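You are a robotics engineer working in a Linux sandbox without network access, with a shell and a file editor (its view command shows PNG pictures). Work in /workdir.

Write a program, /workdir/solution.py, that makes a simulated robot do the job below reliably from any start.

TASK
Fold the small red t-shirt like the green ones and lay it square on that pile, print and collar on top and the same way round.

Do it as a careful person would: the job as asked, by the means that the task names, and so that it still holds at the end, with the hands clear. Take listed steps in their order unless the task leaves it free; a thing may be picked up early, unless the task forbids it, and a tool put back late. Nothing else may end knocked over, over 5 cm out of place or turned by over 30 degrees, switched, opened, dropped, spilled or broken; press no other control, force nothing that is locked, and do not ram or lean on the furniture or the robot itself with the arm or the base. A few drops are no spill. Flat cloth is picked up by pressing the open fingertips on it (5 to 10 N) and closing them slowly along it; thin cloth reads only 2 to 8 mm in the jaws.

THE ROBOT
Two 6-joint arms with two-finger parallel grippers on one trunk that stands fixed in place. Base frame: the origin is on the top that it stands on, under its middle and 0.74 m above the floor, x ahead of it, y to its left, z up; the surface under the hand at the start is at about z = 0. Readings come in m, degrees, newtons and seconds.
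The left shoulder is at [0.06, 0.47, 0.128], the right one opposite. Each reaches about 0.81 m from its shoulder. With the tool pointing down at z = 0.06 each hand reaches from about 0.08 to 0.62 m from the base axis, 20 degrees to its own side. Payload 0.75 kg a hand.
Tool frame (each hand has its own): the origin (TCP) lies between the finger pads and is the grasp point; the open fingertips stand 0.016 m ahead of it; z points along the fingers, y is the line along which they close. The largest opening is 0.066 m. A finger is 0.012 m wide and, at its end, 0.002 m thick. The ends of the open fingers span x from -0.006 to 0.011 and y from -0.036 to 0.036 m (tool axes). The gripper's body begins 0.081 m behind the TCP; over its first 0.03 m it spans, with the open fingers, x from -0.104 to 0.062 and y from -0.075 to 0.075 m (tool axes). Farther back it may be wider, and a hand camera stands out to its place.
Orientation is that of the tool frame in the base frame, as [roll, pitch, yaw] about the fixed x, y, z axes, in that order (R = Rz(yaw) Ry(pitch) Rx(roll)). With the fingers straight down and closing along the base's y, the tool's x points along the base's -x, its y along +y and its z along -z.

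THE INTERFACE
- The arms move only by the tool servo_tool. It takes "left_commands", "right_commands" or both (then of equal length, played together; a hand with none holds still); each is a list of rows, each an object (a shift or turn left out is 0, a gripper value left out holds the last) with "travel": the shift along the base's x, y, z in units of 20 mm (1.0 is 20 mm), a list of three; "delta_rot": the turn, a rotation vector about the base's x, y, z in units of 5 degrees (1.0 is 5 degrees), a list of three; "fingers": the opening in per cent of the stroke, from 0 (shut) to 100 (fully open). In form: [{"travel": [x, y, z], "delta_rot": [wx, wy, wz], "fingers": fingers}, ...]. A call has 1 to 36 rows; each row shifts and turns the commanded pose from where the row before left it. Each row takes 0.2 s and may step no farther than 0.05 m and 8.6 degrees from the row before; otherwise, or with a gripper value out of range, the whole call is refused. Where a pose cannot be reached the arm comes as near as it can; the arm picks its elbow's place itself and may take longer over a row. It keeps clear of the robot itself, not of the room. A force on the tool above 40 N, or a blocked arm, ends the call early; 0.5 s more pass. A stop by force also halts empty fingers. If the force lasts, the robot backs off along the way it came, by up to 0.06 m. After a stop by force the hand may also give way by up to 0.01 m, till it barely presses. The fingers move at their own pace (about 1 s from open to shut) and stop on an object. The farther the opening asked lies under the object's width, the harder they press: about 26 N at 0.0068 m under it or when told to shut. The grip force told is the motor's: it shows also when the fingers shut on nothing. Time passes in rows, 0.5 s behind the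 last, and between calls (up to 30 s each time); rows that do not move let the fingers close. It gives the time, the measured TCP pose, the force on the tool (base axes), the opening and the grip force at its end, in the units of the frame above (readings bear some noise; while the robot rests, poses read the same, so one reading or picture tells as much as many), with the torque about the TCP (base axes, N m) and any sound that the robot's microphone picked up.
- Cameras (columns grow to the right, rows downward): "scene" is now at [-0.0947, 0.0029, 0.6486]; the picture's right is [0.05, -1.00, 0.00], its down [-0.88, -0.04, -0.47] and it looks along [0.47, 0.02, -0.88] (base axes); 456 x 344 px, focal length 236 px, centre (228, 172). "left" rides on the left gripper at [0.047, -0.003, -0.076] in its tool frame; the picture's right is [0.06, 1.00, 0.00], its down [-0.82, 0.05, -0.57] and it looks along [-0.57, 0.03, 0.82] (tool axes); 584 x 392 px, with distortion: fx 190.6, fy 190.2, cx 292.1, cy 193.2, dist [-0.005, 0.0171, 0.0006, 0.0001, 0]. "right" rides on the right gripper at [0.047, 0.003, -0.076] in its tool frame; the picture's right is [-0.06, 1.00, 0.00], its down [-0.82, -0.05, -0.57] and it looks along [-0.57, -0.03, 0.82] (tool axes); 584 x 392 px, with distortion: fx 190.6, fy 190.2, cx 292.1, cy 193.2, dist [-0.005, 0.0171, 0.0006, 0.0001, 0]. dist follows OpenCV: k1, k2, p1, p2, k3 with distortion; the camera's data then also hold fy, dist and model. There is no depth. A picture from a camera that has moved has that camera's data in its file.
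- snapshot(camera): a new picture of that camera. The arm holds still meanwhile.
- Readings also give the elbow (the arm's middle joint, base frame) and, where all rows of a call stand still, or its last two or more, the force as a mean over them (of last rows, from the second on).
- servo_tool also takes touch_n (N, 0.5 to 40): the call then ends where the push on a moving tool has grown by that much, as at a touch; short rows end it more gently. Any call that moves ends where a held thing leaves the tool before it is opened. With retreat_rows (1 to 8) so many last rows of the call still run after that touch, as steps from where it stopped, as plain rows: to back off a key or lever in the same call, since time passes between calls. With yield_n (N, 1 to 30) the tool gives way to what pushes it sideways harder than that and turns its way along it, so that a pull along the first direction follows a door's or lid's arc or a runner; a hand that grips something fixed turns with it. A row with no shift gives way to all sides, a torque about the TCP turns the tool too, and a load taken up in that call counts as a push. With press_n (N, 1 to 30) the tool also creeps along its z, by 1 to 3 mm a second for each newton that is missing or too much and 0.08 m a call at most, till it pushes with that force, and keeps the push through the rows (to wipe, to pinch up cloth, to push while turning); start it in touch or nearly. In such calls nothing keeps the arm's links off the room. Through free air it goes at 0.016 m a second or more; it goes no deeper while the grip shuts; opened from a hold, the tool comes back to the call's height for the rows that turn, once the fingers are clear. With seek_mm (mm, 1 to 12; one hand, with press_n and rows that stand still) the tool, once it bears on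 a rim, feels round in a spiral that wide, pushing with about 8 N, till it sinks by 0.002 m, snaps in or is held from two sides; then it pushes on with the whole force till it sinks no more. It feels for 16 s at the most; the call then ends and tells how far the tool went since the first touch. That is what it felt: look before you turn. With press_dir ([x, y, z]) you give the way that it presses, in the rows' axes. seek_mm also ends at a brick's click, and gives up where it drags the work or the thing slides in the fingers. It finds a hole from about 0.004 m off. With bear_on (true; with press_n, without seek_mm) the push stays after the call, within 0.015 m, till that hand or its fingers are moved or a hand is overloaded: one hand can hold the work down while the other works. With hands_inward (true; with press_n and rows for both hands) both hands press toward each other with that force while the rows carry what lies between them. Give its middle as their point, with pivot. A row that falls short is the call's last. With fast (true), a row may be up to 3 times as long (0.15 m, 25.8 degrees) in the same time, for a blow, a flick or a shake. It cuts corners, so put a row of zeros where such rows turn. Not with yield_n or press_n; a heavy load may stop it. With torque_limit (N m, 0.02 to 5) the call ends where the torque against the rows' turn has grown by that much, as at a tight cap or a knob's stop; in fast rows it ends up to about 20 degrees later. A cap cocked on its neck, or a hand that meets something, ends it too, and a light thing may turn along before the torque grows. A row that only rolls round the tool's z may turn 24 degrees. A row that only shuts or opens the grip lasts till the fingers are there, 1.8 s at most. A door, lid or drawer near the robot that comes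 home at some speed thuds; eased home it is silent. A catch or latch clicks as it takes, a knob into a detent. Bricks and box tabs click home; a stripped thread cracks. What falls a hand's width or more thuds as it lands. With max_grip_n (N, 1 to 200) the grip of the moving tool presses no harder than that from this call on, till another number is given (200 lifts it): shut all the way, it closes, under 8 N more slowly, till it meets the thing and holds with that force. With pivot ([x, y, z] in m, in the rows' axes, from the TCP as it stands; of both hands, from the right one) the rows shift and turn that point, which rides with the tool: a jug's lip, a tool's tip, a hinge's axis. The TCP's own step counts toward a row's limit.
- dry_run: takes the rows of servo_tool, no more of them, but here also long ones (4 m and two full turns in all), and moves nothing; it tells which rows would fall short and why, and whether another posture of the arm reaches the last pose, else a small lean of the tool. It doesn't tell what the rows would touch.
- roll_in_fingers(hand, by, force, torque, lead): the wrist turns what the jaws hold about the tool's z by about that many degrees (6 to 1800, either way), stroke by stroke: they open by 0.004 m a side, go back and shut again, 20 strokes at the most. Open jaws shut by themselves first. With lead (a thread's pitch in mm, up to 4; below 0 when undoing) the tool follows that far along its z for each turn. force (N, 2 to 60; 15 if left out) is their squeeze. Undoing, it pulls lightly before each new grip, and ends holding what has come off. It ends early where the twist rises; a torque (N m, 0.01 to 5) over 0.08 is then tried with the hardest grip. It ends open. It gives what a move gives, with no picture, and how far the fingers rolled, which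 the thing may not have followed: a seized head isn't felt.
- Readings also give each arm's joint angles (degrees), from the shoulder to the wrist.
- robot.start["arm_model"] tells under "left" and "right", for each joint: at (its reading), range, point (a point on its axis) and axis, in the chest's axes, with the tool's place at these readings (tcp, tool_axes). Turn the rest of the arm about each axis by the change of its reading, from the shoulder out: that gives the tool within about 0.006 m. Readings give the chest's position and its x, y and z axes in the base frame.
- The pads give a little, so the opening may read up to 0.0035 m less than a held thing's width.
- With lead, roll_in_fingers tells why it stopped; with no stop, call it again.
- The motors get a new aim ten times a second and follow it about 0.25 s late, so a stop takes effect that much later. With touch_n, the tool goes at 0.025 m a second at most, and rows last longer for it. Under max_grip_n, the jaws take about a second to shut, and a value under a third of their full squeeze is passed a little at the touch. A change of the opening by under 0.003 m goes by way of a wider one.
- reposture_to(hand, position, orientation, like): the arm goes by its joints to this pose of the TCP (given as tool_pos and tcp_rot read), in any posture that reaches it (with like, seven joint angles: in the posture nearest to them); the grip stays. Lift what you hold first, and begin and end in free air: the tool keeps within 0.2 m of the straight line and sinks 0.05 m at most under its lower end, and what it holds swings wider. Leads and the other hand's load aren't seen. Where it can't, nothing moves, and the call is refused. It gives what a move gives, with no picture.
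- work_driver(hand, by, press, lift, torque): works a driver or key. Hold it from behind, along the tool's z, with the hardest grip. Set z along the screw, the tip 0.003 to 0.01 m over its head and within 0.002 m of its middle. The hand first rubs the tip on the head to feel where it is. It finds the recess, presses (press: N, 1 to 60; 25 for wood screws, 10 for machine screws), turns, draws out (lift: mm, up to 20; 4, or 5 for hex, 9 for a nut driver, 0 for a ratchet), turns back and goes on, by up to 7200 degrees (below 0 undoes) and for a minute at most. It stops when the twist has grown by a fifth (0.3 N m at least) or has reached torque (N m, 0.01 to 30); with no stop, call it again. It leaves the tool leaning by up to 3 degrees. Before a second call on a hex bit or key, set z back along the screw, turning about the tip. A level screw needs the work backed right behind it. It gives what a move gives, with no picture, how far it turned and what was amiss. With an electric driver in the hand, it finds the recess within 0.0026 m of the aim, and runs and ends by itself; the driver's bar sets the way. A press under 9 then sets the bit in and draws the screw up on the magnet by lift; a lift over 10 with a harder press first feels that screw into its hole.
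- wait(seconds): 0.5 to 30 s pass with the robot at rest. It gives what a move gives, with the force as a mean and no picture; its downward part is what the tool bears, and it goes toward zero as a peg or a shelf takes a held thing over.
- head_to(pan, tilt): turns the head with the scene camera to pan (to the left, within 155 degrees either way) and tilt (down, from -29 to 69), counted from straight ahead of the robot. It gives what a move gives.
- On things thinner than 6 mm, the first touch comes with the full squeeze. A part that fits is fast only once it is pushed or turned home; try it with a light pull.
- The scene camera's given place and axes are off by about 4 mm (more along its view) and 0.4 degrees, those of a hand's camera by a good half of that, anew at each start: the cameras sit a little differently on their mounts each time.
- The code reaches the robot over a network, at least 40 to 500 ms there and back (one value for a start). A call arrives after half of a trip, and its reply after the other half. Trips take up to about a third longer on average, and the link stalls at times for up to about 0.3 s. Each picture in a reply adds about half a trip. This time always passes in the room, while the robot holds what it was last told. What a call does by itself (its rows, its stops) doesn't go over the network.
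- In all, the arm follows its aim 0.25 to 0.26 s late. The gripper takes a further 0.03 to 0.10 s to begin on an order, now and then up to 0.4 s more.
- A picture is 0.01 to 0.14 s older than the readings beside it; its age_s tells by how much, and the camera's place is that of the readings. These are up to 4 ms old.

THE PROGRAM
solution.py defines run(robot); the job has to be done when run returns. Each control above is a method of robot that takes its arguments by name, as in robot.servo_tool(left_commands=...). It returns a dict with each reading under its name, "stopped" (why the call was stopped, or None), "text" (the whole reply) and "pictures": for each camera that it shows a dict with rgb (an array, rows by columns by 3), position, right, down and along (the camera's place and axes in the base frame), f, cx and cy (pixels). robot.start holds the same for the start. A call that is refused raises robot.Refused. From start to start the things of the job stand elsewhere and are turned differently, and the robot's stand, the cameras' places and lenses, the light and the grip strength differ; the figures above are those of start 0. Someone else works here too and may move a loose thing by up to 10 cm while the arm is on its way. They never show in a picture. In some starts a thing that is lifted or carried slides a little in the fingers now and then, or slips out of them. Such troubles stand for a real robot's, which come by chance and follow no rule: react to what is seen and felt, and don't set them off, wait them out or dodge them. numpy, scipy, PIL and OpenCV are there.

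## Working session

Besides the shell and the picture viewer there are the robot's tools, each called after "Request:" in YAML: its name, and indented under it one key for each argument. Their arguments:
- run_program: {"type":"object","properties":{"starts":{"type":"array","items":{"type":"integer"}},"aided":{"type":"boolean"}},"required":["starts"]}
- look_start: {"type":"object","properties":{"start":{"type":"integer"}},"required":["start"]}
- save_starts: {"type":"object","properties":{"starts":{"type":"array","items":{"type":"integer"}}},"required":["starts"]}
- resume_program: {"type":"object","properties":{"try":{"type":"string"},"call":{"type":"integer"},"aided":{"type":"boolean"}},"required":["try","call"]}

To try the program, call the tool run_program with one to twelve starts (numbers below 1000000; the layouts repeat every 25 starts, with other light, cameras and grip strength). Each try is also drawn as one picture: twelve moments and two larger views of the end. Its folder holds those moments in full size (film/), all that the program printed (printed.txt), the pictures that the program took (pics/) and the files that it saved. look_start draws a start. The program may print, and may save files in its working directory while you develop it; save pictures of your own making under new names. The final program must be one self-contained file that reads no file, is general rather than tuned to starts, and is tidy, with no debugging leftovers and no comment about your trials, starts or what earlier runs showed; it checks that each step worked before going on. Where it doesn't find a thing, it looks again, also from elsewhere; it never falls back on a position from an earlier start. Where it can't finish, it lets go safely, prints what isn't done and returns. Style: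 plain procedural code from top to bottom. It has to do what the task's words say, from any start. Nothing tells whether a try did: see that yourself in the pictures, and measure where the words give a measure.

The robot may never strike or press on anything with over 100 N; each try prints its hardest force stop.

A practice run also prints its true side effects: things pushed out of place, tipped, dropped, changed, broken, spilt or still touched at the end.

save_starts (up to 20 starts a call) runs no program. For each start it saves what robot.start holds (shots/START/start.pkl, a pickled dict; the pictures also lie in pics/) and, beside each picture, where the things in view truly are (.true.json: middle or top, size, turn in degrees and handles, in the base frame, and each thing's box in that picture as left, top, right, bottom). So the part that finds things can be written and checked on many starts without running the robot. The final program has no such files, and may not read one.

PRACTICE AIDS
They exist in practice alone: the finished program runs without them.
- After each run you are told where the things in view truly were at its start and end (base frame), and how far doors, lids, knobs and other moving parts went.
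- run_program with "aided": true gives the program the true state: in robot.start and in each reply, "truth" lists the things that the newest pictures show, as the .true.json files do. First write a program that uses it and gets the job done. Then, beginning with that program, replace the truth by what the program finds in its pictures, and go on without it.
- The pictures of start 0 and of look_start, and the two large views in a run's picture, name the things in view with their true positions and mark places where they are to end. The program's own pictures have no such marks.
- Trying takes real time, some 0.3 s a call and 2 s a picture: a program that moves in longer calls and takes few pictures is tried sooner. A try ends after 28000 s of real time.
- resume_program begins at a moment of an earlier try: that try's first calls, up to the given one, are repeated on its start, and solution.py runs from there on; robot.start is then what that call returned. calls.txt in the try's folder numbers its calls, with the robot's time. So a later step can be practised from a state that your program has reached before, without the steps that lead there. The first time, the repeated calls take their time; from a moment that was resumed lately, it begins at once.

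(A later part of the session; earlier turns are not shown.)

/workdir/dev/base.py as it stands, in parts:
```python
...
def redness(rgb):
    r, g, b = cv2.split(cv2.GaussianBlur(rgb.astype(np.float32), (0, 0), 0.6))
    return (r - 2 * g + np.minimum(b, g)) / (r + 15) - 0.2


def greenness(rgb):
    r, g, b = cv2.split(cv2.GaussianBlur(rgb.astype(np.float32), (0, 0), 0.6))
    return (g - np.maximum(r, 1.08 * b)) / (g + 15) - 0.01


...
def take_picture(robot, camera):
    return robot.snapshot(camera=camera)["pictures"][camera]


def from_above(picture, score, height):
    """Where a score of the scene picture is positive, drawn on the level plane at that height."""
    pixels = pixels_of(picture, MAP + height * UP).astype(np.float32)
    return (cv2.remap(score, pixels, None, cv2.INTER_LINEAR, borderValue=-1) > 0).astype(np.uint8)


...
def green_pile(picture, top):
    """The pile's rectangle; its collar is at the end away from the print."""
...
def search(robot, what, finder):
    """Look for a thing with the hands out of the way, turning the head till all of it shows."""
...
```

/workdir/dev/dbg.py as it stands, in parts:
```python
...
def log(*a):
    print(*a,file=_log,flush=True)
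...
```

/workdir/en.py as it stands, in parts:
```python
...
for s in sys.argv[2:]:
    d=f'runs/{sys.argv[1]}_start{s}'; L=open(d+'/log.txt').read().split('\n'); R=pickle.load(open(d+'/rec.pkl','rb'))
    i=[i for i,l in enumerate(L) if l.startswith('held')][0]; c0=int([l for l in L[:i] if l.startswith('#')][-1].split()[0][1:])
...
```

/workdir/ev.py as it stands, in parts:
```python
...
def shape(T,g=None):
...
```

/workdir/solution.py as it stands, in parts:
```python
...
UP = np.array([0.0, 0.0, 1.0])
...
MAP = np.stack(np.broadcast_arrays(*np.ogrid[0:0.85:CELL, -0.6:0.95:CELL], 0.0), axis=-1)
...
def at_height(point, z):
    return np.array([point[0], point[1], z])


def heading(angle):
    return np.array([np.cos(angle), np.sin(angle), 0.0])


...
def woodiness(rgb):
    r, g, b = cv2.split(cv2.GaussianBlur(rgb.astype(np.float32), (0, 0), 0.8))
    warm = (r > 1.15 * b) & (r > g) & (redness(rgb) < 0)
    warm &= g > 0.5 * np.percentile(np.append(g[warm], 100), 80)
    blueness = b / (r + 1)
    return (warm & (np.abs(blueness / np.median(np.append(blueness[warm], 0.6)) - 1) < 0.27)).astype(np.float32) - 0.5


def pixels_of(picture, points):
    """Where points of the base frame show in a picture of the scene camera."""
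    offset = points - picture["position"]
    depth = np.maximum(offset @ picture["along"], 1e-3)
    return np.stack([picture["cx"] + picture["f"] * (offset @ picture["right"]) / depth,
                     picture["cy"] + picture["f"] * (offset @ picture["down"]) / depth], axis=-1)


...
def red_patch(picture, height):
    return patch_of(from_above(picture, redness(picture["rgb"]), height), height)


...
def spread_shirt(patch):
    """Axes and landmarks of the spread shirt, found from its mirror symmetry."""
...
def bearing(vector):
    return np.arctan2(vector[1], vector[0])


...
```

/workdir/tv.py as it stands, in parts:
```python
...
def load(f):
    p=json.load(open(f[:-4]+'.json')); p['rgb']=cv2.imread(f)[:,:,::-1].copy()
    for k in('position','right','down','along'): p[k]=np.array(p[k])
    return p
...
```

```bash
cd /workdir && cat > im.py <<'E'
# im.py RUN: size of the pack (mm) in the inspection picture from above
import sys,glob,pickle,cv2,numpy as np
for run in sys.argv[1].split(','):
 for d in sorted(glob.glob(f'runs/{run}_start*'),key=lambda s:int(s.split('start')[-1])):
    s=d.split('start')[-1]
    R=pickle.load(open(d+'/rec.pkl','rb')); p=[r for r in R if r[1]=='left'][-1][2]
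    K=np.array([[p['f'],0,p['cx']],[0,p['fy'],p['cy']],[0,0,1]]); M=np.array([p['right'],p['down'],p['along']]); o=np.array(p['position'])
    f=cv2.GaussianBlur(p['rgb'].astype(np.float32),(0,0),0.6); m=((f[...,0]-2*f[...,1]+np.minimum(f[...,1],f[...,2]))/(f[...,0]+15)>0.25).astype(np.uint8)
    m=cv2.morphologyEx(m,cv2.MORPH_OPEN,np.ones((3,3)))
    c=max(cv2.findContours(m,cv2.RETR_EXTERNAL,cv2.CHAIN_APPROX_NONE)[0],key=cv2.contourArea)
    u=cv2.undistortPoints(c.astype(float),K,np.array(p['dist']))[:,0]
    ray=np.c_[u,np.ones(len(u))]@M; q=(o+ray*(0.056-o[2])/ray[:,2:])[:,:2]*1000; q-=q.mean(0)
    G=[t for r in R if r[4] for t in r[4] if 'green' in t['name'] and t['centre'][2]>0.025]
    y0=np.radians(G[0]['yaw']+90) if G else np.arctan2(-M[0][0]*np.sign(M[0][1]),abs(M[0][1]))
    def ext(y): 
        a=q@[np.cos(y),np.sin(y)]; b=q@[-np.sin(y),np.cos(y)]; return a,b
    y=min(y0+np.radians(np.arange(-20,20,0.5)),key=lambda y:np.prod([np.ptp(v) for v in ext(y)]))
    a,b=ext(y); A,B=ext(y0); mid=np.abs(a)<70
    print('s%-3s own L %3.0f W %3.0f (median W %3.0f) fill %.2f ang %4.1f | pile frame L %3.0f W %3.0f'%(s,np.ptp(a),np.ptp(b),np.median(b[mid&(b>0)])-np.median(b[mid&(b<0)]),cv2.contourArea(q.astype(np.float32))/np.ptp(a)/np.ptp(b),np.degrees(y-y0),np.ptp(A),np.ptp(B)))
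E
python3 im.py 018,019
```

```text
s75  own L  37 W 197 (median W 114) fill 0.64 ang -1.5 | pile frame L  37 W 197
s76  own L  22 W 190 (median W 107) fill 0.83 ang  7.0 | pile frame L  43 W 188
s77  own L  30 W 178 (median W 107) fill 0.92 ang  5.0 | pile frame L  44 W 179
s78  own L  26 W 200 (median W 110) fill 0.61 ang -2.5 | pile frame L  31 W 200
s79  own L  44 W 198 (median W 117) fill 0.76 ang  9.5 | pile frame L  63 W 195
s80  own L  33 W 183 (median W 102) fill 0.64 ang  2.5 | pile frame L  35 W 183
s81  own L  36 W 183 (median W 104) fill 0.70 ang -2.5 | pile frame L  39 W 183
s82  own L  24 W 177 (median W 100) fill 0.73 ang -5.5 | pile frame L  34 W 177
s83  own L  44 W 193 (median W 116) fill 0.74 ang  3.0 | pile frame L  47 W 193
s84  own L  37 W 196 (median W 112) fill 0.70 ang  3.5 | pile frame L  42 W 196
s85  own L  50 W 198 (median W 116) fill 0.69 ang -5.5 | pile frame L  59 W 198
s86  own L  34 W 199 (median W 110) fill 0.66 ang -1.0 | pile frame L  34 W 199
s100 own L 221 W 207 (median W 203) fill 0.88 ang  2.5 | pile frame L 222 W 211
s101 own L 213 W 208 (median W 200) fill 0.87 ang  2.5 | pile frame L 214 W 208
s102 own L 215 W 200 (median W 196) fill 0.87 ang  0.0 | pile frame L 215 W 200
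s103 own L 209 W 204 (median W 192) fill 0.89 ang -2.5 | pile frame L 215 W 204
s104 own L 217 W 203 (median W 179) fill 0.86 ang -7.0 | pile frame L 225 W 219
s105 own L 216 W 207 (median W 196) fill 0.87 ang  5.0 | pile frame L 227 W 207
s106 own L 214 W 205 (median W 200) fill 0.91 ang  3.5 | pile frame L 222 W 209
s107 own L 219 W 206 (median W 194) fill 0.85 ang  4.5 | pile frame L 231 W 208
s108 own L 219 W 195 (median W 188) fill 0.86 ang  3.0 | pile frame L 221 W 200
s109 own L 220 W 195 (median W 189) fill 0.86 ang  0.0 | pile frame L 220 W 195
s110 own L 211 W 191 (median W 183) fill 0.88 ang -4.0 | pile frame L 213 W 202
s111 own L 216 W 207 (median W 201) fill 0.85 ang -1.0 | pile frame L 214 W 209
```

```bash
cd /workdir && cat > eo.py <<'E'
# eo.py RUN: true offset of the red shirt on the pile (pile frame, mm) beside what the program measured
import sys,glob,pickle,re,numpy as np
from ev import shape
A=[]
for run in sys.argv[1].split(','):
 for d in sorted(glob.glob(f'runs/{run}_start*'),key=lambda s:int(s.split('start')[-1])):
    try: R=pickle.load(open(d+'/rec.pkl','rb'))
    except Exception: continue
    L=open(d+'/log.txt').read().split('\n'); n=0; g0=None
    for l in L:
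        if l.startswith('#') and 'snapshot' in l: n=int(l.split()[0][1:])
        if l.startswith('off'):
            sh=np.array(re.search(r'\[(.*)\]',l).group(1).split(),float)
            T=[r for r in R if r[0]==n][0][4]; G=[t for r in R if r[4] and r[0]<=n for t in r[4] if 'green' in t['name'] and t['centre'][2]>0.025]
            g=G[-1]; r=[t for t in T if 'red' in t['name']][0]; s=shape(T,g)
            if not s or '|' not in s: continue
            v=np.array(re.findall(r'-?[\d.]+',s.split('|')[1]),float)
            y=np.radians(g['yaw']+90); B=np.array([[np.cos(y),np.sin(y)],[-np.sin(y),np.cos(y)]])
            c=1e3*B@np.subtract(r['centre'],g['centre'])[:2]; m=-1e3*B@sh[:2]
            box=np.array([(v[1]+v[2])/4+(v[7]+20)/2,v[3:7].mean()])
            A.append([*(c-m),*(box-m),v[0]+np.degrees(sh[2])])
            print('s%-3s #%-3d seen %3.0f %3.0f %5.1f | centre %3.0f %3.0f | corners %3.0f %3.0f %5.1f | green moved %s'%(d.split('start')[-1],n,*m,-np.degrees(sh[2]),*c,*box,v[0],np.round(1e3*np.subtract(g['centre'],G[0]['centre'])[:2])),g['yaw']-G[0]['yaw'])
print('true - seen: mean',np.mean(A,0).round(1),'sd',np.std(A,0).round(1))
E
python3 eo.py 018,019
```

```text
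s75  #138 seen  -3  -3  -5.6 | centre -17   2 | corners  -2  -3   0.1 | green moved [-1.  0.] 0.0
s76  #154 seen   2   3   5.8 | centre  -8   1 | corners   8  -0   5.6 | green moved [0. 0.] 0.0
s77  #121 seen   6   9   9.7 | centre -13   4 | corners   8   8  10.0 | green moved [0. 0.] 0.0
s77  #129 seen  -5  -2   2.2 | centre -25  -3 | corners  -6   1   3.7 | green moved [-1.  0.] 0.0
s78  #122 seen  -7  -3  -4.9 | centre -21  -1 | corners  -4  -6  -2.3 | green moved [-1.  1.] 1.0
s79  #122 seen   5   0   8.9 | centre -11  -3 | corners  15  -6   9.5 | green moved [0. 0.] 0.0
s80  #199 seen   1  -0   0.8 | centre -12  -1 | corners   8  -4  -2.4 | green moved [0. 0.] 0.0
s81  #158 seen  -1  -1  -4.2 | centre -18  -1 | corners   4  -8  -6.3 | green moved [0. 0.] 0.0
s82  #155 seen  -3 -11  -9.1 | centre -20 -10 | corners  -1 -12  -4.4 | green moved [0. 0.] 0.0
s82  #163 seen  -0  -7  -8.8 | centre -17  -8 | corners  -2 -12  -4.4 | green moved [0. 0.] 0.0
s83  #119 seen   2   1   1.1 | centre -12  -3 | corners  15  -3   2.9 | green moved [0. 0.] 0.0
s84  #122 seen   2  -1  -0.5 | centre -13  -2 | corners   6  -0   4.1 | green moved [0. 0.] 0.0
s85  #125 seen  -4  -8  -6.1 | centre -19  -7 | corners   8  -8  -4.8 | green moved [0. 0.] 0.0
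s86  #123 seen   5   1  -2.3 | centre   2  -8 | corners  24 -11  -0.6 | green moved [-3. 10.] 0.0
s100 #115 seen -10 -13  -5.0 | centre -21 -10 | corners -10 -16  -0.8 | green moved [-1.  0.] 0.0
s101 #119 seen   6  10   0.2 | centre  -7   3 | corners  13   5   3.0 | green moved [0. 0.] 0.0
s102 #117 seen   3   4   1.4 | centre -10  -0 | corners   9   0  -2.1 | green moved [0. 0.] 0.0
s103 #125 seen -10  -9  -5.3 | centre -22  -7 | corners  -8 -10  -2.1 | green moved [-1.  0.] 0.0
s104 #119 seen  -6  -9  -4.6 | centre -14  -9 | corners   4 -14  -4.2 | green moved [0. 0.] 0.0
s105 #120 seen   2   5   3.0 | centre -13   1 | corners   2  -0   4.4 | green moved [0. 0.] 0.0
s106 #124 seen   1   0   0.9 | centre -12  -1 | corners   4  -7   0.2 | green moved [0. 0.] 0.0
s107 #118 seen   8   8   6.0 | centre  -5   4 | corners  13   1   5.8 | green moved [-1.  1.] 0.0
s108 #116 seen   5   7   4.2 | centre  -4   5 | corners  19   3   4.6 | green moved [0. 0.] 0.0
s109 #120 seen   0   0  -0.7 | centre -15  -6 | corners   1  -7  -1.3 | green moved [0. 1.] 0.0
s110 #122 seen  -5  -5  -2.5 | centre -21  -8 | corners  -3 -11  -1.7 | green moved [0. 0.] 0.0
s111 #118 seen   7   6   5.2 | centre  -0  -1 | corners  17  -4   4.1 | green moved [0. 1.] 0.0
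true - seen: mean [-13.5  -2.    5.4  -4.2   1.2] sd [3.6 3.2 5.1 3.1 2.3]
```

```bash
cd /workdir && grep -h "^FLAT" runs/019*/log.txt | cut -c1-170 | head -5; grep -h "^PILE" runs/019*/log.txt | awk 'NR%3==1' | cut -c1-120; grep -h "^STRIP\|^PACK" runs/019_start10[12]/log.txt | cut -c1-140; sed -n '/^off/,$p' runs/018_start82/log.txt | cut -c1-170;  sed -n '/^off/,$p' runs/018_start77/log.txt | cut -c1-170; tail -3 runs/019_start101/calls.txt | cut -c1-200
```

```text
FLAT [0.334 0.054] ang 91.0 {'length': 0.439, 'half_width': 0.162, 'span': 0.5, 'asymmetry': 0.002}
FLAT [ 0.343 -0.053] ang -90.5 {'length': 0.447, 'half_width': 0.163, 'span': 0.51, 'asymmetry': 0.002}
FLAT [ 0.347 -0.043] ang -89.0 {'length': 0.442, 'half_width': 0.16, 'span': 0.508, 'asymmetry': 0.003}
FLAT [0.337 0.085] ang 92.5 {'length': 0.449, 'half_width': 0.166, 'span': 0.515, 'asymmetry': 0.001}
FLAT [0.344 0.113] ang 87.5 {'length': 0.435, 'half_width': 0.161, 'span': 0.505, 'asymmetry': 0.002}
PILE [0.399 0.425] ang -18.4 {'length': 0.209, 'width': 0.178}
PILE [0.314 0.436] ang -10.6 {'length': 0.216, 'width': 0.18}
PILE [0.305 0.416] ang 2.7 {'length': 0.213, 'width': 0.178}
PILE [0.289 0.622] ang 11.5 {'length': 0.205, 'width': 0.177}
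PILE [0.261 0.639] ang -12.7 {'length': 0.213, 'width': 0.18}
PILE [0.291 0.527] ang 10.1 {'length': 0.208, 'width': 0.174}
PILE [0.314 0.425] ang -5.3 {'length': 0.205, 'width': 0.175}
PILE [0.295 0.642] ang 2.1 {'length': 0.217, 'width': 0.184}
PILE [0.305 0.406] ang -31.3 {'length': 0.216, 'width': 0.182}
PILE [0.307 0.324] ang -1.8 {'length': 0.21, 'width': 0.177}
PILE [0.368 0.44 ] ang 6.5 {'length': 0.21, 'width': 0.177}
PILE [0.387 0.425] ang -29.5 {'length': 0.208, 'width': 0.178}
STRIP [ 0.284 -0.048] ang -90.6 {'length': 0.444, 'width': 0.19}
STRIP [ 0.369 -0.002] ang -178.8 {'length': 0.45, 'width': 0.188}
STRIP [ 0.514 -0.002] ang -176.4 {'length': 0.233, 'width': 0.199}
PACK [ 0.51  -0.001] ang 3.1 {'length': 0.22, 'width': 0.198, 'base': 0.0}
PACK [0.534 0.168] ang -10.0 {'length': 0.218, 'width': 0.201, 'base': 0.0}
STRIP [ 0.282 -0.038] ang -89.0 {'length': 0.44, 'width': 0.191}
STRIP [0.375 0.009] ang -177.2 {'length': 0.45, 'width': 0.187}
STRIP [0.506 0.013] ang -175.5 {'length': 0.224, 'width': 0.195}
PACK [0.502 0.013] ang 3.5 {'length': 0.216, 'width': 0.195, 'base': 0.0}
PACK [0.575 0.194] ang 1.1 {'length': 0.218, 'width': 0.196, 'base': 0.0}
off [0.002 0.011 0.158] 0.024
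#156 servo_tool t=248.4 real=1569 | l n=9 tip [298 635  85] lag [-2  3 -2] F [0.7, -0.5, 1.4] w 65.9
#157 servo_tool t=249.9 real=1575 | l n=4 tip [299 634  52] lag [-1  1 -1] F [-0.6, -0.4, 4.6] w 65.9
#158 servo_tool t=251.8 real=1592 | l n=5 tip [302 650  50] lag [-1 -5 -3] F [-2.7, -4.0, 5.7] w 65.7
SLID
#159 servo_tool t=253.1 real=1601 | l n=3 tip [298 653 103] lag [ -5  -3 -10] F [0.6, 0.3, -2.2] w 65.9
#160 servo_tool t=255.6 real=1603 | l n=9 tip [381 420 294] lag [ 1  0 -6] F [-2.4, 0.1, -2.4] w 65.9 | r n=9 tip [ 381 -420  294] lag [ 1  0 -6] F [0.2, 0.1, 0.4] w 29.6
#161 reposture_to t=256.5 real=1604 | l n=0 tip [381 420 294] lag [ 1  0 -6] F [-1.5, 0.2, -2.6] w 65.9
#162 reposture_to t=257.4 real=1604 | r n=0 tip [ 381 -420  294] lag [ 1  0 -6] F [0.3, 0.1, 0.4] w 29.6
#163 snapshot t=None real=1605 scene
END [0.302 0.636] ang -6.8 {'length': 0.21, 'width': 0.206, 'base': 0.042}
off [-0.     0.007  0.153] 0.02
#164 servo_tool t=260.0 real=1607 | l n=8 tip [428 623 169] lag [-3  2 -3] F [0.2, -0.9, 1.1] w 65.9
#165 snapshot t=None real=1608 left
#166 servo_tool t=262.8 real=1610 | l n=9 tip [380 423 296] lag [ 0  3 -4] F [-3.4, 0.1, -1.4] w 65.9 | r n=9 tip [ 381 -420  294] lag [ 1  0 -6] F [-0.3, 0.5, 1.2] w 29.
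#167 reposture_to t=263.7 real=1610 | l n=0 tip [379 420 297] lag [-1  1 -3] F [-1.5, -0.5, 0.3] w 65.9
#168 reposture_to t=264.6 real=1611 | r n=0 tip [ 381 -420  294] lag [ 1  0 -6] F [-0.2, -0.3, -0.5] w 29.6
off [-0.006 -0.009 -0.169] 0.022
#122 servo_tool t=196.4 real=1423 | l n=9 tip [301 428  87] lag [-2  1  0] F [1.0, -0.2, 1.6] w 66.0
#123 servo_tool t=197.8 real=1431 | l n=4 tip [303 427  54] lag [0 0 1] F [0.1, 1.2, 4.3] w 66.0
#124 servo_tool t=199.5 real=1456 | l n=5 tip [292 414  52] lag [ 3  5 -1] F [5.6, 1.0, 6.5] w 65.5
SLID
#125 servo_tool t=200.8 real=1469 | l n=3 tip [286 411 104] lag [-4  3 -9] F [0.3, 0.3, -2.5] w 66.0
#126 servo_tool t=203.4 real=1472 | l n=9 tip [379 420 294] lag [-1  0 -6] F [-1.7, 0.9, -2.0] w 66.0 | r n=9 tip [ 381 -420  294] lag [ 1  0 -6] F [0.6, -0.1, -0.2] w 30
#127 reposture_to t=204.3 real=1473 | l n=0 tip [379 421 294] lag [-1  1 -6] F [-2.8, 0.3, -2.4] w 66.0
#128 reposture_to t=205.2 real=1475 | r n=0 tip [ 381 -420  294] lag [ 1  0 -6] F [0.6, -0.4, -0.4] w 30.3
#129 snapshot t=None real=1476 scene
END [0.292 0.417] ang 5.2 {'length': 0.215, 'width': 0.191, 'base': 0.042}
off [ 0.005  0.002 -0.039] 0.008
#130 servo_tool t=207.8 real=1478 | l n=8 tip [420 428 166] lag [-1 -1 -6] F [3.5, 0.3, 1.3] w 66.0
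#131 snapshot t=None real=1479 left
#132 servo_tool t=210.4 real=1482 | l n=9 tip [379 421 295] lag [-1  1 -5] F [-3.1, 1.2, -2.4] w 66.0 | r n=9 tip [ 381 -420  294] lag [ 1  0 -6] F [1.0, -1.1, -0.1] w 30
#133 reposture_to t=211.3 real=1483 | l n=0 tip [379 421 296] lag [-1  1 -4] F [-3.0, 0.1, -3.4] w 66.0
#134 reposture_to t=212.2 real=1484 | r n=0 tip [ 381 -420  294] lag [ 1  0 -6] F [0.0, 0.1, 0.2] w 30.3
122 186.1 s servo_tool
123 186.9 s reposture_to
124 187.7 s reposture_to
```

```bash
cd /workdir && cp dev/fold.py dev/fold_v8.py && cp dev/base.py dev/base_v8.py && cat > t7.py <<'E'
import os,sys,glob,pickle,time,numpy as np,cv2
os.makedirs('/tmp/m_start1',exist_ok=True); os.chdir('/tmp/m_start1'); sys.path.insert(0,'/workdir')
from solution import *
def red_mask(p): return cv2.morphologyEx((redness(p['rgb'])>0).astype(np.uint8),cv2.MORPH_OPEN,np.ones((3,3)))
for run in ('018','019'):
  for d in sorted(glob.glob(f'/workdir/runs/{run}_start*')):
    R=[r for r in pickle.load(open(d+'/rec.pkl','rb')) if r[1]=='scene']
    park=[i for i,r in enumerate(R) if r[3]['left_tool_pos'][2]>0.27]
    mv=[]
    for i in park[:-1]:
        if i+1 not in park:
            b,n=red_mask(R[i][2]),red_mask(R[i+1][2]); mv.append(round(float((n>cv2.dilate(b,np.ones((5,5)))).sum()/b.sum()),3))
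    i=[i for i in park if i+1<len(R) and i+3<len(R) and all(j not in park for j in(i+1,i+2,i+3))][0]
    pile=green_pile(R[i][2],0.042); sil=from_above(R[i][2],greenness(R[i][2]['rgb']),pile['height'])&(pile['distance']<0.04)
    out=[]
    for r in R[i+1:]:
        p=r[2]; g,w=(from_above(p,s(p['rgb']),pile['height']) for s in(greenness,woodiness))
        fit=cv2.matchTemplate(np.pad(g-w.astype(np.float32),60),sil.astype(np.float32),cv2.TM_CCORR)
        k=np.array(np.unravel_index(fit.argmax(),fit.shape))-60
        ring=max(fit[60+int(10*np.cos(a)),60+int(10*np.sin(a))] for a in np.arange(0,6.28,.4))
        out.append('%d,%d:%d/%d'%(*(2*k),fit.max()-fit[60,60],fit.max()-ring))
    print(d.split('start')[-1],mv[:4],' '.join(out))
E
python3 t7.py
```

```text
75 [0.001, 0.004, 0.0, 0.469] 0,0:0/1671 0,0:0/1166 0,0:0/744 0,0:0/568 0,-2:3/169 0,-2:2/168 0,0:0/136 2,2:11/85
76 [0.0, 0.0, 0.0, 0.379] 0,0:0/1986 0,0:0/1533 0,0:0/1187 0,0:0/612 40,-10:274/568 40,-8:287/606 38,-2:630/119 14,0:241/25
77 [0.001, 0.0, 0.0, 0.317] 0,0:0/1842 0,0:0/1557 0,0:0/1122 0,0:0/862 0,0:0/600 0,0:0/599 0,0:0/527 0,0:0/495 0,0:0/323
78 [0.0, 0.0, 0.0, 0.528] 0,0:0/1665 0,0:0/1591 0,0:0/1382 0,0:0/886 0,0:0/332 0,0:0/323 0,-2:3/251 0,0:0/136
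79 [0.003, 0.0, 0.0, 0.708] 0,0:0/1498 0,0:0/611 0,0:0/529 0,0:0/384 -2,-2:12/112 -2,-2:18/86 14,-4:95/33 0,-2:1/280
80 [0.0, 0.0, 0.0, 0.0] 0,0:0/2168 0,0:0/1627 0,0:0/1404 0,0:0/985 0,0:0/430 0,0:0/445 0,0:0/416 0,0:0/285
81 [0.001, 0.0, 0.0, 0.0] 0,0:0/1896 0,0:0/1554 0,0:0/1090 0,0:0/851 0,0:0/465 0,0:0/462 0,0:0/361 0,0:0/115
82 [0.0, 0.0, 0.0, 0.418] 0,0:0/1703 0,0:0/1368 0,0:0/1214 0,0:0/766 30,-12:436/261 30,-14:459/267 18,-2:338/3 10,0:92/72 12,6:121/56
83 [0.0, 0.001, 0.0, 0.491] 0,0:0/1602 0,0:0/925 0,0:0/704 0,0:0/381 -2,0:15/213 -2,0:12/236 26,-2:28/28 0,0:0/258
84 [0.0, 0.001, 0.0, 0.404] 0,0:0/1815 0,0:0/1524 0,0:0/1079 0,0:0/871 0,0:0/468 0,0:0/458 0,0:0/211 16,16:11/47
85 [0.0, 0.0, 0.0, 0.446] 0,0:0/2063 0,0:0/1726 0,0:0/1234 0,0:0/1060 0,-2:1/393 0,0:0/421 2,-2:18/116 0,-2:4/181
86 [0.0, 0.002, 0.001, 0.477] 0,0:0/1747 0,0:0/1186 0,0:0/837 -2,2:82/628 -4,8:338/189 -4,8:336/188 -10,6:158/57 8,-6:108/19
100 [0.0, 0.0, 0.0, 0.393] 0,0:0/1882 0,0:0/1362 0,0:0/970 0,0:0/780 -2,-2:7/256 -2,-2:8/221 0,-4:24/90 0,-2:4/140
101 [0.0, 0.0, 0.0, 0.486] 0,0:0/1817 0,0:0/1324 0,0:0/951 0,0:0/741 0,0:0/372 0,0:0/380 0,-2:6/315 0,-2:14/302
102 [0.001, 0.001, 0.0, 0.546] 0,0:0/1980 0,0:0/1551 0,0:0/1189 0,0:0/967 0,0:0/382 0,0:0/393 0,0:0/208 0,0:0/191
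103 [0.0, 0.0, 0.0, 0.531] 0,0:0/1643 0,0:0/1366 0,0:0/970 0,0:0/679 0,-2:23/169 0,-2:21/191 22,6:476/22 8,6:71/7
104 [0.001, 0.0, 0.0, 0.624] 0,0:0/1379 0,0:0/612 0,0:0/496 0,0:0/322 -18,-2:44/1 -18,0:62/0 -40,-24:123/63 4,8:33/22
105 [0.0, 0.005, 0.0, 0.38] 0,0:0/1887 0,0:0/1547 0,0:0/1271 0,0:0/895 0,0:0/451 0,-2:0/427 0,0:0/365 0,0:0/305
106 [0.0, 0.0, 0.0, 0.469] 0,0:0/1544 0,0:0/1118 0,0:0/802 0,0:0/652 0,0:0/306 0,0:0/293 0,0:0/77 0,0:0/108
107 [0.0, 0.001, 0.0, 0.547] 0,0:0/1810 0,0:0/1459 0,0:0/1199 0,0:0/878 -2,0:5/292 -2,0:8/292 0,0:0/315 0,0:0/360
108 [0.002, 0.004, 0.0, 0.489] 0,0:0/1594 0,0:0/853 0,0:0/668 0,0:0/449 0,0:0/379 0,0:0/389 0,0:0/247 0,0:0/364
109 [0.0, 0.0, 0.0, 0.371] 0,0:0/1670 0,0:0/1380 0,0:0/914 0,0:0/717 0,0:0/348 0,0:0/374 0,0:0/153 0,0:0/79
110 [0.001, 0.0, 0.0, 0.471] 0,0:0/2066 0,0:0/1729 0,0:0/1438 0,0:0/1082 0,-2:40/334 0,-2:42/326 2,-4:24/232 0,0:0/209
111 [0.0, 0.0, 0.0, 0.46] 0,0:0/1834 0,0:0/1084 0,0:0/923 0,0:0/706 -4,0:12/190 -2,0:14/201 16,-10:192/25 8,-4:135/152
```

```bash
cd /workdir && cat > t7.py <<'E'
import os,sys,glob,pickle,time,numpy as np,cv2
os.makedirs('/tmp/m_start1',exist_ok=True); os.chdir('/tmp/m_start1'); sys.path.insert(0,'/workdir')
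from solution import *
for run in ('015','018','019'):
  for d in sorted(glob.glob(f'/workdir/runs/{run}_start*')):
    R=[r for r in pickle.load(open(d+'/rec.pkl','rb')) if r[1]=='scene']
    park=[i for i,r in enumerate(R) if r[3]['left_tool_pos'][2]>0.27]
    i=[i for i in park if i+1<len(R) and i+3<len(R) and all(j not in park for j in(i+1,i+2,i+3))][0]
    pile=green_pile(R[i][2],0.042); sil=from_above(R[i][2],greenness(R[i][2]['rgb']),pile['height'])&(pile['distance']<0.04)
    g0=greenness(R[i][2]['rgb']); px=pixels_of(R[i][2],MAP[sil>0]+pile['height']*UP).round().astype(int)
    out=[]
    for r in R[i+1:]:
        p=r[2]; o=[]
        for th in (0,0.06):
            g=cv2.morphologyEx(from_above(p,greenness(p['rgb'])-th,pile['height']),cv2.MORPH_OPEN,np.ones((7,7)))
            o.append(((g>cv2.dilate(sil,np.ones((9,9))))&(pile['distance']<0.13)&(pile['distance']>0)).sum())
        out.append('%d/%d'%tuple(o))
    print(d.split('start')[-1],np.percentile(g0[px[:,1],px[:,0]],[20,50]).round(2),' '.join(out))
E
python3 t7.py
```

```text
50 [0.05 0.07] 0/0 0/0 0/0 0/0 0/0 0/0 0/0 0/0
51 [0.1  0.13] 0/0 0/0 0/0 0/0 0/0 0/0 0/0 0/0
52 [0.08 0.1 ] 0/0 0/0 0/0 0/0 0/0 0/0 0/0 0/0
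53 [0.02 0.04] 0/0 0/0 0/0 0/0 0/0 0/0 0/0 0/0
54 [0.09 0.12] 0/0 0/0 0/0 0/0 0/0 0/0 0/0 0/0
55 [0.09 0.12] 0/0 0/0 0/0 0/0 0/0 0/0 0/0 0/0
56 [0.08 0.1 ] 0/0 0/0 0/0 0/0 0/0 0/0 0/0 0/0
57 [0.07 0.1 ] 0/0 0/0 0/0 0/0 0/0 70/0 0/0 0/0
58 [0.08 0.1 ] 0/0 0/0 0/0 0/0 0/0 0/0 0/0 0/0
59 [0.1  0.13] 0/0 0/0 0/0 0/0 104/53 103/54 52/15 0/0
60 [0.1  0.13] 0/0 0/0 0/0 0/0 0/0 0/0 0/0 0/0
61 [0.14 0.16] 0/0 0/0 0/0 0/0 4/0 5/0 35/0 0/0
75 [0.02 0.03] 0/0 0/0 0/0 0/0 0/0 0/0 0/0 0/0
76 [0.13 0.15] 0/0 0/0 0/0 0/0 0/0 0/0 0/0 0/0
77 [0.08 0.1 ] 0/0 0/0 0/0 0/0 0/0 0/0 0/0 0/0 0/0
78 [0.04 0.06] 0/0 0/0 0/0 0/0 0/0 0/0 0/0 0/0
79 [0.12 0.14] 0/0 0/0 0/0 0/0 0/0 0/0 0/0 0/0
80 [0.06 0.08] 0/0 0/0 0/0 0/0 0/0 0/0 0/0 0/0
81 [0.08 0.1 ] 0/0 0/0 0/0 0/0 0/0 0/0 0/0 0/0
82 [0.13 0.15] 0/0 0/0 0/0 0/0 0/0 0/0 0/0 0/0 0/0
83 [0.06 0.08] 0/0 0/0 0/0 0/0 0/0 0/0 0/0 0/0
84 [0.09 0.11] 0/0 0/0 0/0 0/0 0/0 0/0 0/0 0/0
85 [0.07 0.09] 0/0 0/0 0/0 0/0 0/0 0/0 0/0 0/0
86 [0.14 0.16] 0/0 0/0 0/0 0/0 0/0 0/0 0/0 0/0
100 [0.09 0.11] 0/0 0/0 0/0 0/0 0/0 0/0 0/0 0/0
101 [0.09 0.11] 0/0 0/0 0/0 0/0 0/0 0/0 0/0 0/0
102 [0.1  0.12] 0/0 0/0 0/0 0/0 0/0 0/0 0/0 0/0
103 [0.1  0.12] 0/0 0/0 0/0 0/0 0/0 0/0 0/0 0/0
104 [0.07 0.09] 0/0 0/0 0/0 0/0 0/0 0/0 0/0 0/0
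105 [0.1  0.12] 0/0 0/0 0/0 0/0 0/0 0/0 0/0 0/0
106 [0.06 0.07] 0/0 0/0 0/0 0/0 0/0 0/0 0/0 0/0
107 [0.04 0.07] 0/0 0/0 0/0 0/0 0/0 0/0 0/0 0/0
108 [0.06 0.08] 0/0 0/0 0/0 0/0 0/0 0/0 0/0 0/0
109 [0.06 0.08] 0/0 0/0 0/0 0/0 0/0 0/0 0/0 0/0
110 [0.07 0.1 ] 0/0 0/0 0/0 0/0 0/0 0/0 0/0 0/0
111 [0.14 0.16] 0/0 0/0 0/0 0/0 0/0 0/0 0/0 0/0
```

```bash
cd /workdir && cat > t8.py <<'E'
import os,sys,glob,pickle,time,numpy as np,cv2
os.chdir('/tmp/m_start1'); sys.path.insert(0,'/workdir')
from solution import *
seen={}
for d in sorted(glob.glob(f'/workdir/runs/0*_start*'))[::-1]:
    s=int(d.split('start')[-1])
    if s in seen or not os.path.exists(d+'/rec.pkl'): continue
    try: R=[r for r in pickle.load(open(d+'/rec.pkl','rb')) if r[1]=='scene' and r[4]]
    except Exception: continue
    if not R: continue
    T=R[0][4]
    if not any('green' in t['name'] for t in T) or not any('red' in t['name'] and t['lies_open']>.8 for t in T): continue
    seen[s]=(R[0][2],T)
pickle.dump(seen,open('/tmp/first.pkl','wb'))
for s,(p,T) in sorted(seen.items()):
    f=p['rgb'].astype(float); g=[t for t in T if 'green' in t['name'] and t['centre'][2]>0.025][0]
    y=np.radians(g['yaw']+90); pts=np.array([at_height(g['centre'],.042)+a*heading(y)+b*heading(y+np.pi/2) for a in np.linspace(-.08,.08,12) for b in(-.075,-.068,.068,.075)])
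    px=pixels_of(p,pts).round().astype(int); G=np.median(f[px[:,1],px[:,0]],0)
    W=np.median(f[woodiness(p['rgb'])>0],0); Rr=np.median(f[redness(p['rgb'])>0.1],0)
    print(s,'G',G.astype(int),'r/g %.2f b/g %.2f'%(G[0]/G[1],G[2]/G[1]),'W',W.astype(int),'r/g %.2f b/g %.2f'%(W[0]/W[1],W[2]/W[1]),'rel %.2f %.2f'%(G[0]/G[1]/(W[0]/W[1]),G[2]/G[1]/(W[2]/W[1])),'R',Rr.astype(int))
E
python3 t8.py
```

```text
0 G [54 80 60] r/g 0.68 b/g 0.76 W [143 116  85] r/g 1.23 b/g 0.73 rel 0.55 1.03 R [112  46  41]
1 G [57 93 74] r/g 0.62 b/g 0.80 W [154 133 102] r/g 1.16 b/g 0.77 rel 0.53 1.04 R [118  52  49]
2 G [63 98 78] r/g 0.64 b/g 0.80 W [166 144 111] r/g 1.15 b/g 0.77 rel 0.56 1.04 R [132  59  55]
3 G [ 64 101  84] r/g 0.64 b/g 0.83 W [149 135 106] r/g 1.10 b/g 0.79 rel 0.58 1.06 R [120  57  54]
4 G [66 99 80] r/g 0.66 b/g 0.80 W [147 128  98] r/g 1.15 b/g 0.77 rel 0.58 1.05 R [116  53  49]
5 G [68 99 82] r/g 0.69 b/g 0.83 W [149 130 103] r/g 1.15 b/g 0.79 rel 0.60 1.05 R [115  52  50]
6 G [61 93 72] r/g 0.66 b/g 0.77 W [140 120  90] r/g 1.17 b/g 0.75 rel 0.57 1.03 R [108  47  43]
7 G [60 88 69] r/g 0.68 b/g 0.78 W [144 122  92] r/g 1.18 b/g 0.75 rel 0.58 1.04 R [114  51  46]
8 G [54 95 81] r/g 0.57 b/g 0.85 W [149 138 114] r/g 1.08 b/g 0.83 rel 0.52 1.03 R [121  58  59]
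9 G [61 91 66] r/g 0.67 b/g 0.73 W [169 139  99] r/g 1.22 b/g 0.71 rel 0.55 1.02 R [133  56  48]
10 G [55 85 67] r/g 0.64 b/g 0.78 W [125 111  84] r/g 1.13 b/g 0.76 rel 0.57 1.04 R [98 43 40]
11 G [48 76 61] r/g 0.63 b/g 0.80 W [141 117  91] r/g 1.21 b/g 0.78 rel 0.52 1.03 R [107  45  43]
25 G [58 92 76] r/g 0.63 b/g 0.83 W [154 135 105] r/g 1.14 b/g 0.78 rel 0.55 1.06 R [119  53  50]
26 G [59 92 72] r/g 0.64 b/g 0.78 W [148 125  96] r/g 1.18 b/g 0.77 rel 0.54 1.02 R [114  50  46]
27 G [ 62 103  83] r/g 0.60 b/g 0.80 W [163 149 117] r/g 1.09 b/g 0.79 rel 0.55 1.02 R [127  59  56]
28 G [56 91 73] r/g 0.62 b/g 0.81 W [153 140 108] r/g 1.09 b/g 0.77 rel 0.56 1.05 R [125  58  54]
29 G [57 84 71] r/g 0.68 b/g 0.84 W [133 116  92] r/g 1.15 b/g 0.79 rel 0.59 1.06 R [105  48  46]
30 G [48 82 68] r/g 0.59 b/g 0.84 W [129 119  94] r/g 1.08 b/g 0.79 rel 0.54 1.06 R [100  47  46]
31 G [48 74 57] r/g 0.65 b/g 0.77 W [130 106  80] r/g 1.23 b/g 0.75 rel 0.53 1.02 R [101  42  39]
32 G [ 67 105  86] r/g 0.64 b/g 0.82 W [146 130 103] r/g 1.12 b/g 0.79 rel 0.57 1.04 R [116  53  51]
33 G [56 93 77] r/g 0.60 b/g 0.82 W [161 143 114] r/g 1.13 b/g 0.80 rel 0.53 1.03 R [125  58  56]
34 G [49 77 55] r/g 0.64 b/g 0.71 W [121 100  76] r/g 1.21 b/g 0.76 rel 0.53 0.94 R [111  46  39]
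35 G [56 97 80] r/g 0.58 b/g 0.83 W [136 132 105] r/g 1.03 b/g 0.80 rel 0.56 1.04 R [102  50  48]
36 G [55 85 67] r/g 0.65 b/g 0.79 W [137 118  92] r/g 1.16 b/g 0.78 rel 0.56 1.02 R [106  48  45]
50 G [49 79 67] r/g 0.62 b/g 0.85 W [142 128 102] r/g 1.11 b/g 0.80 rel 0.56 1.06 R [108  50  49]
51 G [50 78 61] r/g 0.64 b/g 0.78 W [140 118  88] r/g 1.19 b/g 0.75 rel 0.54 1.05 R [107  46  42]
52 G [61 93 75] r/g 0.66 b/g 0.81 W [138 122  94] r/g 1.13 b/g 0.77 rel 0.58 1.05 R [106  47  44]
53 G [ 68 108  95] r/g 0.63 b/g 0.88 W [144 133 111] r/g 1.08 b/g 0.83 rel 0.58 1.05 R [114  55  57]
54 G [62 93 72] r/g 0.67 b/g 0.78 W [139 118  90] r/g 1.18 b/g 0.76 rel 0.57 1.02 R [108  48  44]
55 G [ 70 104  81] r/g 0.67 b/g 0.78 W [172 142 108] r/g 1.21 b/g 0.76 rel 0.56 1.02 R [134  59  54]
56 G [63 93 76] r/g 0.68 b/g 0.82 W [151 127  99] r/g 1.19 b/g 0.78 rel 0.57 1.05 R [116  50  48]
57 G [56 89 72] r/g 0.63 b/g 0.81 W [126 111  85] r/g 1.14 b/g 0.77 rel 0.55 1.06 R [101  47  43]
58 G [48 77 62] r/g 0.63 b/g 0.81 W [127 108  84] r/g 1.18 b/g 0.78 rel 0.54 1.04 R [99 43 41]
59 G [54 91 69] r/g 0.59 b/g 0.76 W [152 137 103] r/g 1.11 b/g 0.75 rel 0.53 1.02 R [119  54  50]
60 G [65 91 71] r/g 0.71 b/g 0.78 W [154 125  92] r/g 1.23 b/g 0.74 rel 0.58 1.06 R [121  50  44]
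61 G [61 83 59] r/g 0.73 b/g 0.71 W [137 113  80] r/g 1.21 b/g 0.71 rel 0.60 1.00 R [109  46  40]
75 G [54 80 72] r/g 0.68 b/g 0.90 W [134 120 101] r/g 1.12 b/g 0.84 rel 0.61 1.07 R [104  48  49]
76 G [59 89 65] r/g 0.67 b/g 0.74 W [125 112  96] r/g 1.12 b/g 0.86 rel 0.60 0.86 R [134  55  48]
77 G [58 91 73] r/g 0.64 b/g 0.80 W [156 132 102] r/g 1.18 b/g 0.77 rel 0.54 1.04 R [120  52  49]
78 G [53 83 71] r/g 0.64 b/g 0.86 W [121 109  88] r/g 1.11 b/g 0.81 rel 0.58 1.07 R [95 45 44]
79 G [53 77 59] r/g 0.69 b/g 0.77 W [124 103  75] r/g 1.20 b/g 0.73 rel 0.57 1.05 R [99 42 37]
80 G [60 93 78] r/g 0.64 b/g 0.83 W [138 123  97] r/g 1.12 b/g 0.79 rel 0.57 1.06 R [104  48  46]
81 G [48 80 64] r/g 0.60 b/g 0.80 W [127 112  87] r/g 1.13 b/g 0.78 rel 0.53 1.03 R [98 45 42]
82 G [60 86 64] r/g 0.70 b/g 0.75 W [126 106  84] r/g 1.19 b/g 0.79 rel 0.59 0.95 R [118  49  43]
83 G [62 92 77] r/g 0.67 b/g 0.84 W [156 136 109] r/g 1.15 b/g 0.80 rel 0.59 1.05 R [122  54  53]
84 G [53 82 66] r/g 0.64 b/g 0.80 W [149 130 101] r/g 1.15 b/g 0.78 rel 0.56 1.03 R [116  52  49]
85 G [48 76 61] r/g 0.63 b/g 0.80 W [140 121  93] r/g 1.16 b/g 0.77 rel 0.55 1.04 R [110  47  45]
86 G [53 84 60] r/g 0.64 b/g 0.71 W [131 111  81] r/g 1.18 b/g 0.73 rel 0.54 0.98 R [99 43 37]
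100 G [53 79 62] r/g 0.67 b/g 0.78 W [139 121  92] r/g 1.15 b/g 0.76 rel 0.58 1.03 R [106  47  43]
101 G [48 79 63] r/g 0.61 b/g 0.80 W [129 112  86] r/g 1.15 b/g 0.77 rel 0.53 1.04 R [100  44  41]
102 G [46 77 59] r/g 0.60 b/g 0.77 W [128 110  83] r/g 1.16 b/g 0.75 rel 0.51 1.02 R [97 43 39]
103 G [59 85 66] r/g 0.69 b/g 0.78 W [135 109  82] r/g 1.24 b/g 0.75 rel 0.56 1.03 R [110  46  42]
104 G [ 74 110  91] r/g 0.67 b/g 0.83 W [157 142 111] r/g 1.11 b/g 0.78 rel 0.61 1.06 R [127  60  57]
105 G [ 77 110  87] r/g 0.70 b/g 0.79 W [154 131  98] r/g 1.18 b/g 0.75 rel 0.59 1.06 R [118  51  46]
106 G [53 82 69] r/g 0.64 b/g 0.84 W [144 122  98] r/g 1.18 b/g 0.80 rel 0.54 1.04 R [112  49  48]
107 G [53 88 75] r/g 0.61 b/g 0.86 W [123 111  89] r/g 1.11 b/g 0.80 rel 0.55 1.07 R [96 45 44]
108 G [53 91 75] r/g 0.58 b/g 0.82 W [146 131 104] r/g 1.11 b/g 0.79 rel 0.52 1.04 R [114  53  52]
109 G [55 91 75] r/g 0.61 b/g 0.83 W [155 138 112] r/g 1.12 b/g 0.81 rel 0.54 1.02 R [124  56  55]
110 G [59 87 69] r/g 0.67 b/g 0.79 W [141 123  95] r/g 1.15 b/g 0.77 rel 0.59 1.03 R [109  48  45]
111 G [56 87 64] r/g 0.64 b/g 0.74 W [153 129  94] r/g 1.19 b/g 0.73 rel 0.54 1.01 R [125  53  46]
```

```bash
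cd /workdir && cat > t9.py <<'E'
import os,sys,glob,pickle,time,numpy as np,cv2
os.chdir('/tmp/m_start1'); sys.path.insert(0,'/workdir')
from solution import *
def cast_of(p):
    rgb=p['rgb'].astype(np.float32); r,g,b=cv2.split(cv2.blur(rgb,(5,5)))
    wood=(r>1.25*b)&(r<1.5*g)&(g>60)
    if wood.sum()<2000: return np.ones(3),wood.sum()
    return np.array([np.median(r[wood]/g[wood])/1.16,1,np.median(b[wood]/g[wood])/0.77]),wood.sum()
def wb(p): return dict(p,rgb=(p['rgb']/cast_of(p)[0]).astype(np.float32))
seen=pickle.load(open('/tmp/first.pkl','rb'))
for f in (lambda p:p,wb):
    E=[]
    for s,(p,T) in sorted(seen.items()):
        g=[t for t in T if 'green' in t['name'] and t['centre'][2]>0.025][0]; q=f(p); P_=green_pile(q,0.042); sh=spread_shirt(red_patch(q,0.002))
        d=P_['middle']-g['centre']; sil=pixels_of(q,MAP[(P_['distance']<-.004)&(P_['distance']>-.02)]+.04*UP).round().astype(int).clip(0,[455,343])
        E.append([1e3*d@P_['along'],1e3*d@P_['across'],np.degrees(bearing(P_['along']))-g['yaw']-90,1e3*P_['length'],1e3*P_['width'],100*np.median(greenness(q['rgb'])[sil[:,1],sil[:,0]]),1e3*sh['length'],1e3*sh['half_width']])
    E=np.array(E); np.set_printoptions(suppress=True,precision=1); print(E.mean(0),E.std(0),E.min(0),E.max(0),sep='\n'); print()
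for d in sorted(glob.glob('/workdir/runs/018_start*')):
    R=pickle.load(open(d+'/rec.pkl','rb')); o=[]
    for cam in ('scene','left','right'):
        C=[cast_of(r[2]) for r in R if r[1]==cam]; c=np.array([x[0] for x in C])
        o.append('%s r %.2f-%.2f b %.2f-%.2f n>%d'%(cam[0],c[:,0].min(),c[:,0].max(),c[:,2].min(),c[:,2].max(),min(x[1] for x in C)))
    print(d.split('start')[-1],' | '.join(o))
E
python3 t9.py
```

```text
[ -1.2   5.8  -0.9 211.2 178.4   9.7 443.2 165.4]
[4.2 5.9 0.6 4.6 3.3 2.9 3.1 1.1]
[-14.6  -6.9  -1.9 199.9 172.5   3.1 431.6 162.6]
[  7.6  18.8   0.3 227.2 188.5  16.6 450.  168. ]

[ -1.4   5.7  -0.9 210.8 177.7   9.8 443.5 165.5]
[4.1 6.  0.5 2.3 2.1 0.9 3.  1. ]
[-14.4  -6.8  -1.8 205.2 174.1   7.4 431.5 162.6]
[  7.2  19.1   0.3 215.3 183.9  12.  449.2 167.2]

75 s r 0.96-0.96 b 1.08-1.09 n>41769 | l r 0.95-0.98 b 1.07-1.09 n>61724 | r r 0.96-0.97 b 1.06-1.08 n>71770
76 s r 1.06-1.06 b 0.95-0.96 n>48265 | l r 1.07-1.10 b 0.93-0.95 n>73848 | r r 1.02-1.04 b 0.95-0.99 n>73290
77 s r 1.02-1.02 b 1.01-1.01 n>40447 | l r 0.99-1.02 b 0.97-0.99 n>66647 | r r 0.98-1.00 b 1.03-1.05 n>72706
78 s r 0.94-0.94 b 1.04-1.05 n>38969 | l r 0.94-0.96 b 1.04-1.06 n>69841 | r r 0.99-0.99 b 1.03-1.05 n>73632
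79 s r 1.03-1.04 b 0.93-0.94 n>46798 | l r 1.01-1.03 b 0.93-0.95 n>82929 | r r 0.98-0.99 b 0.98-1.00 n>70952
80 s r 0.96-0.97 b 1.02-1.03 n>39267 | l r 0.96-0.99 b 1.01-1.03 n>70247 | r r 0.98-0.98 b 1.00-1.03 n>67391
81 s r 0.97-0.97 b 1.00-1.01 n>46770 | l r 0.97-1.00 b 1.00-1.02 n>69248 | r r 0.93-0.94 b 1.03-1.05 n>59394
82 s r 1.06-1.07 b 0.93-0.94 n>60602 | l r 1.02-1.05 b 0.94-0.96 n>70184 | r r 1.01-1.02 b 0.95-0.98 n>75849
83 s r 0.99-0.99 b 1.03-1.04 n>44987 | l r 0.95-0.97 b 1.03-1.06 n>67184 | r r 0.95-0.96 b 1.01-1.03 n>74262
84 s r 0.98-0.98 b 1.00-1.01 n>37822 | l r 1.01-1.04 b 0.97-0.99 n>72939 | r r 0.97-0.99 b 1.01-1.04 n>80409
85 s r 1.00-1.01 b 1.00-1.01 n>36728 | l r 0.99-1.02 b 0.99-1.01 n>71448 | r r 0.98-1.00 b 1.00-1.05 n>81916
86 s r 1.02-1.02 b 0.94-0.94 n>47796 | l r 0.97-0.99 b 0.95-0.97 n>75978 | r r 1.01-1.02 b 0.95-0.98 n>79949
```

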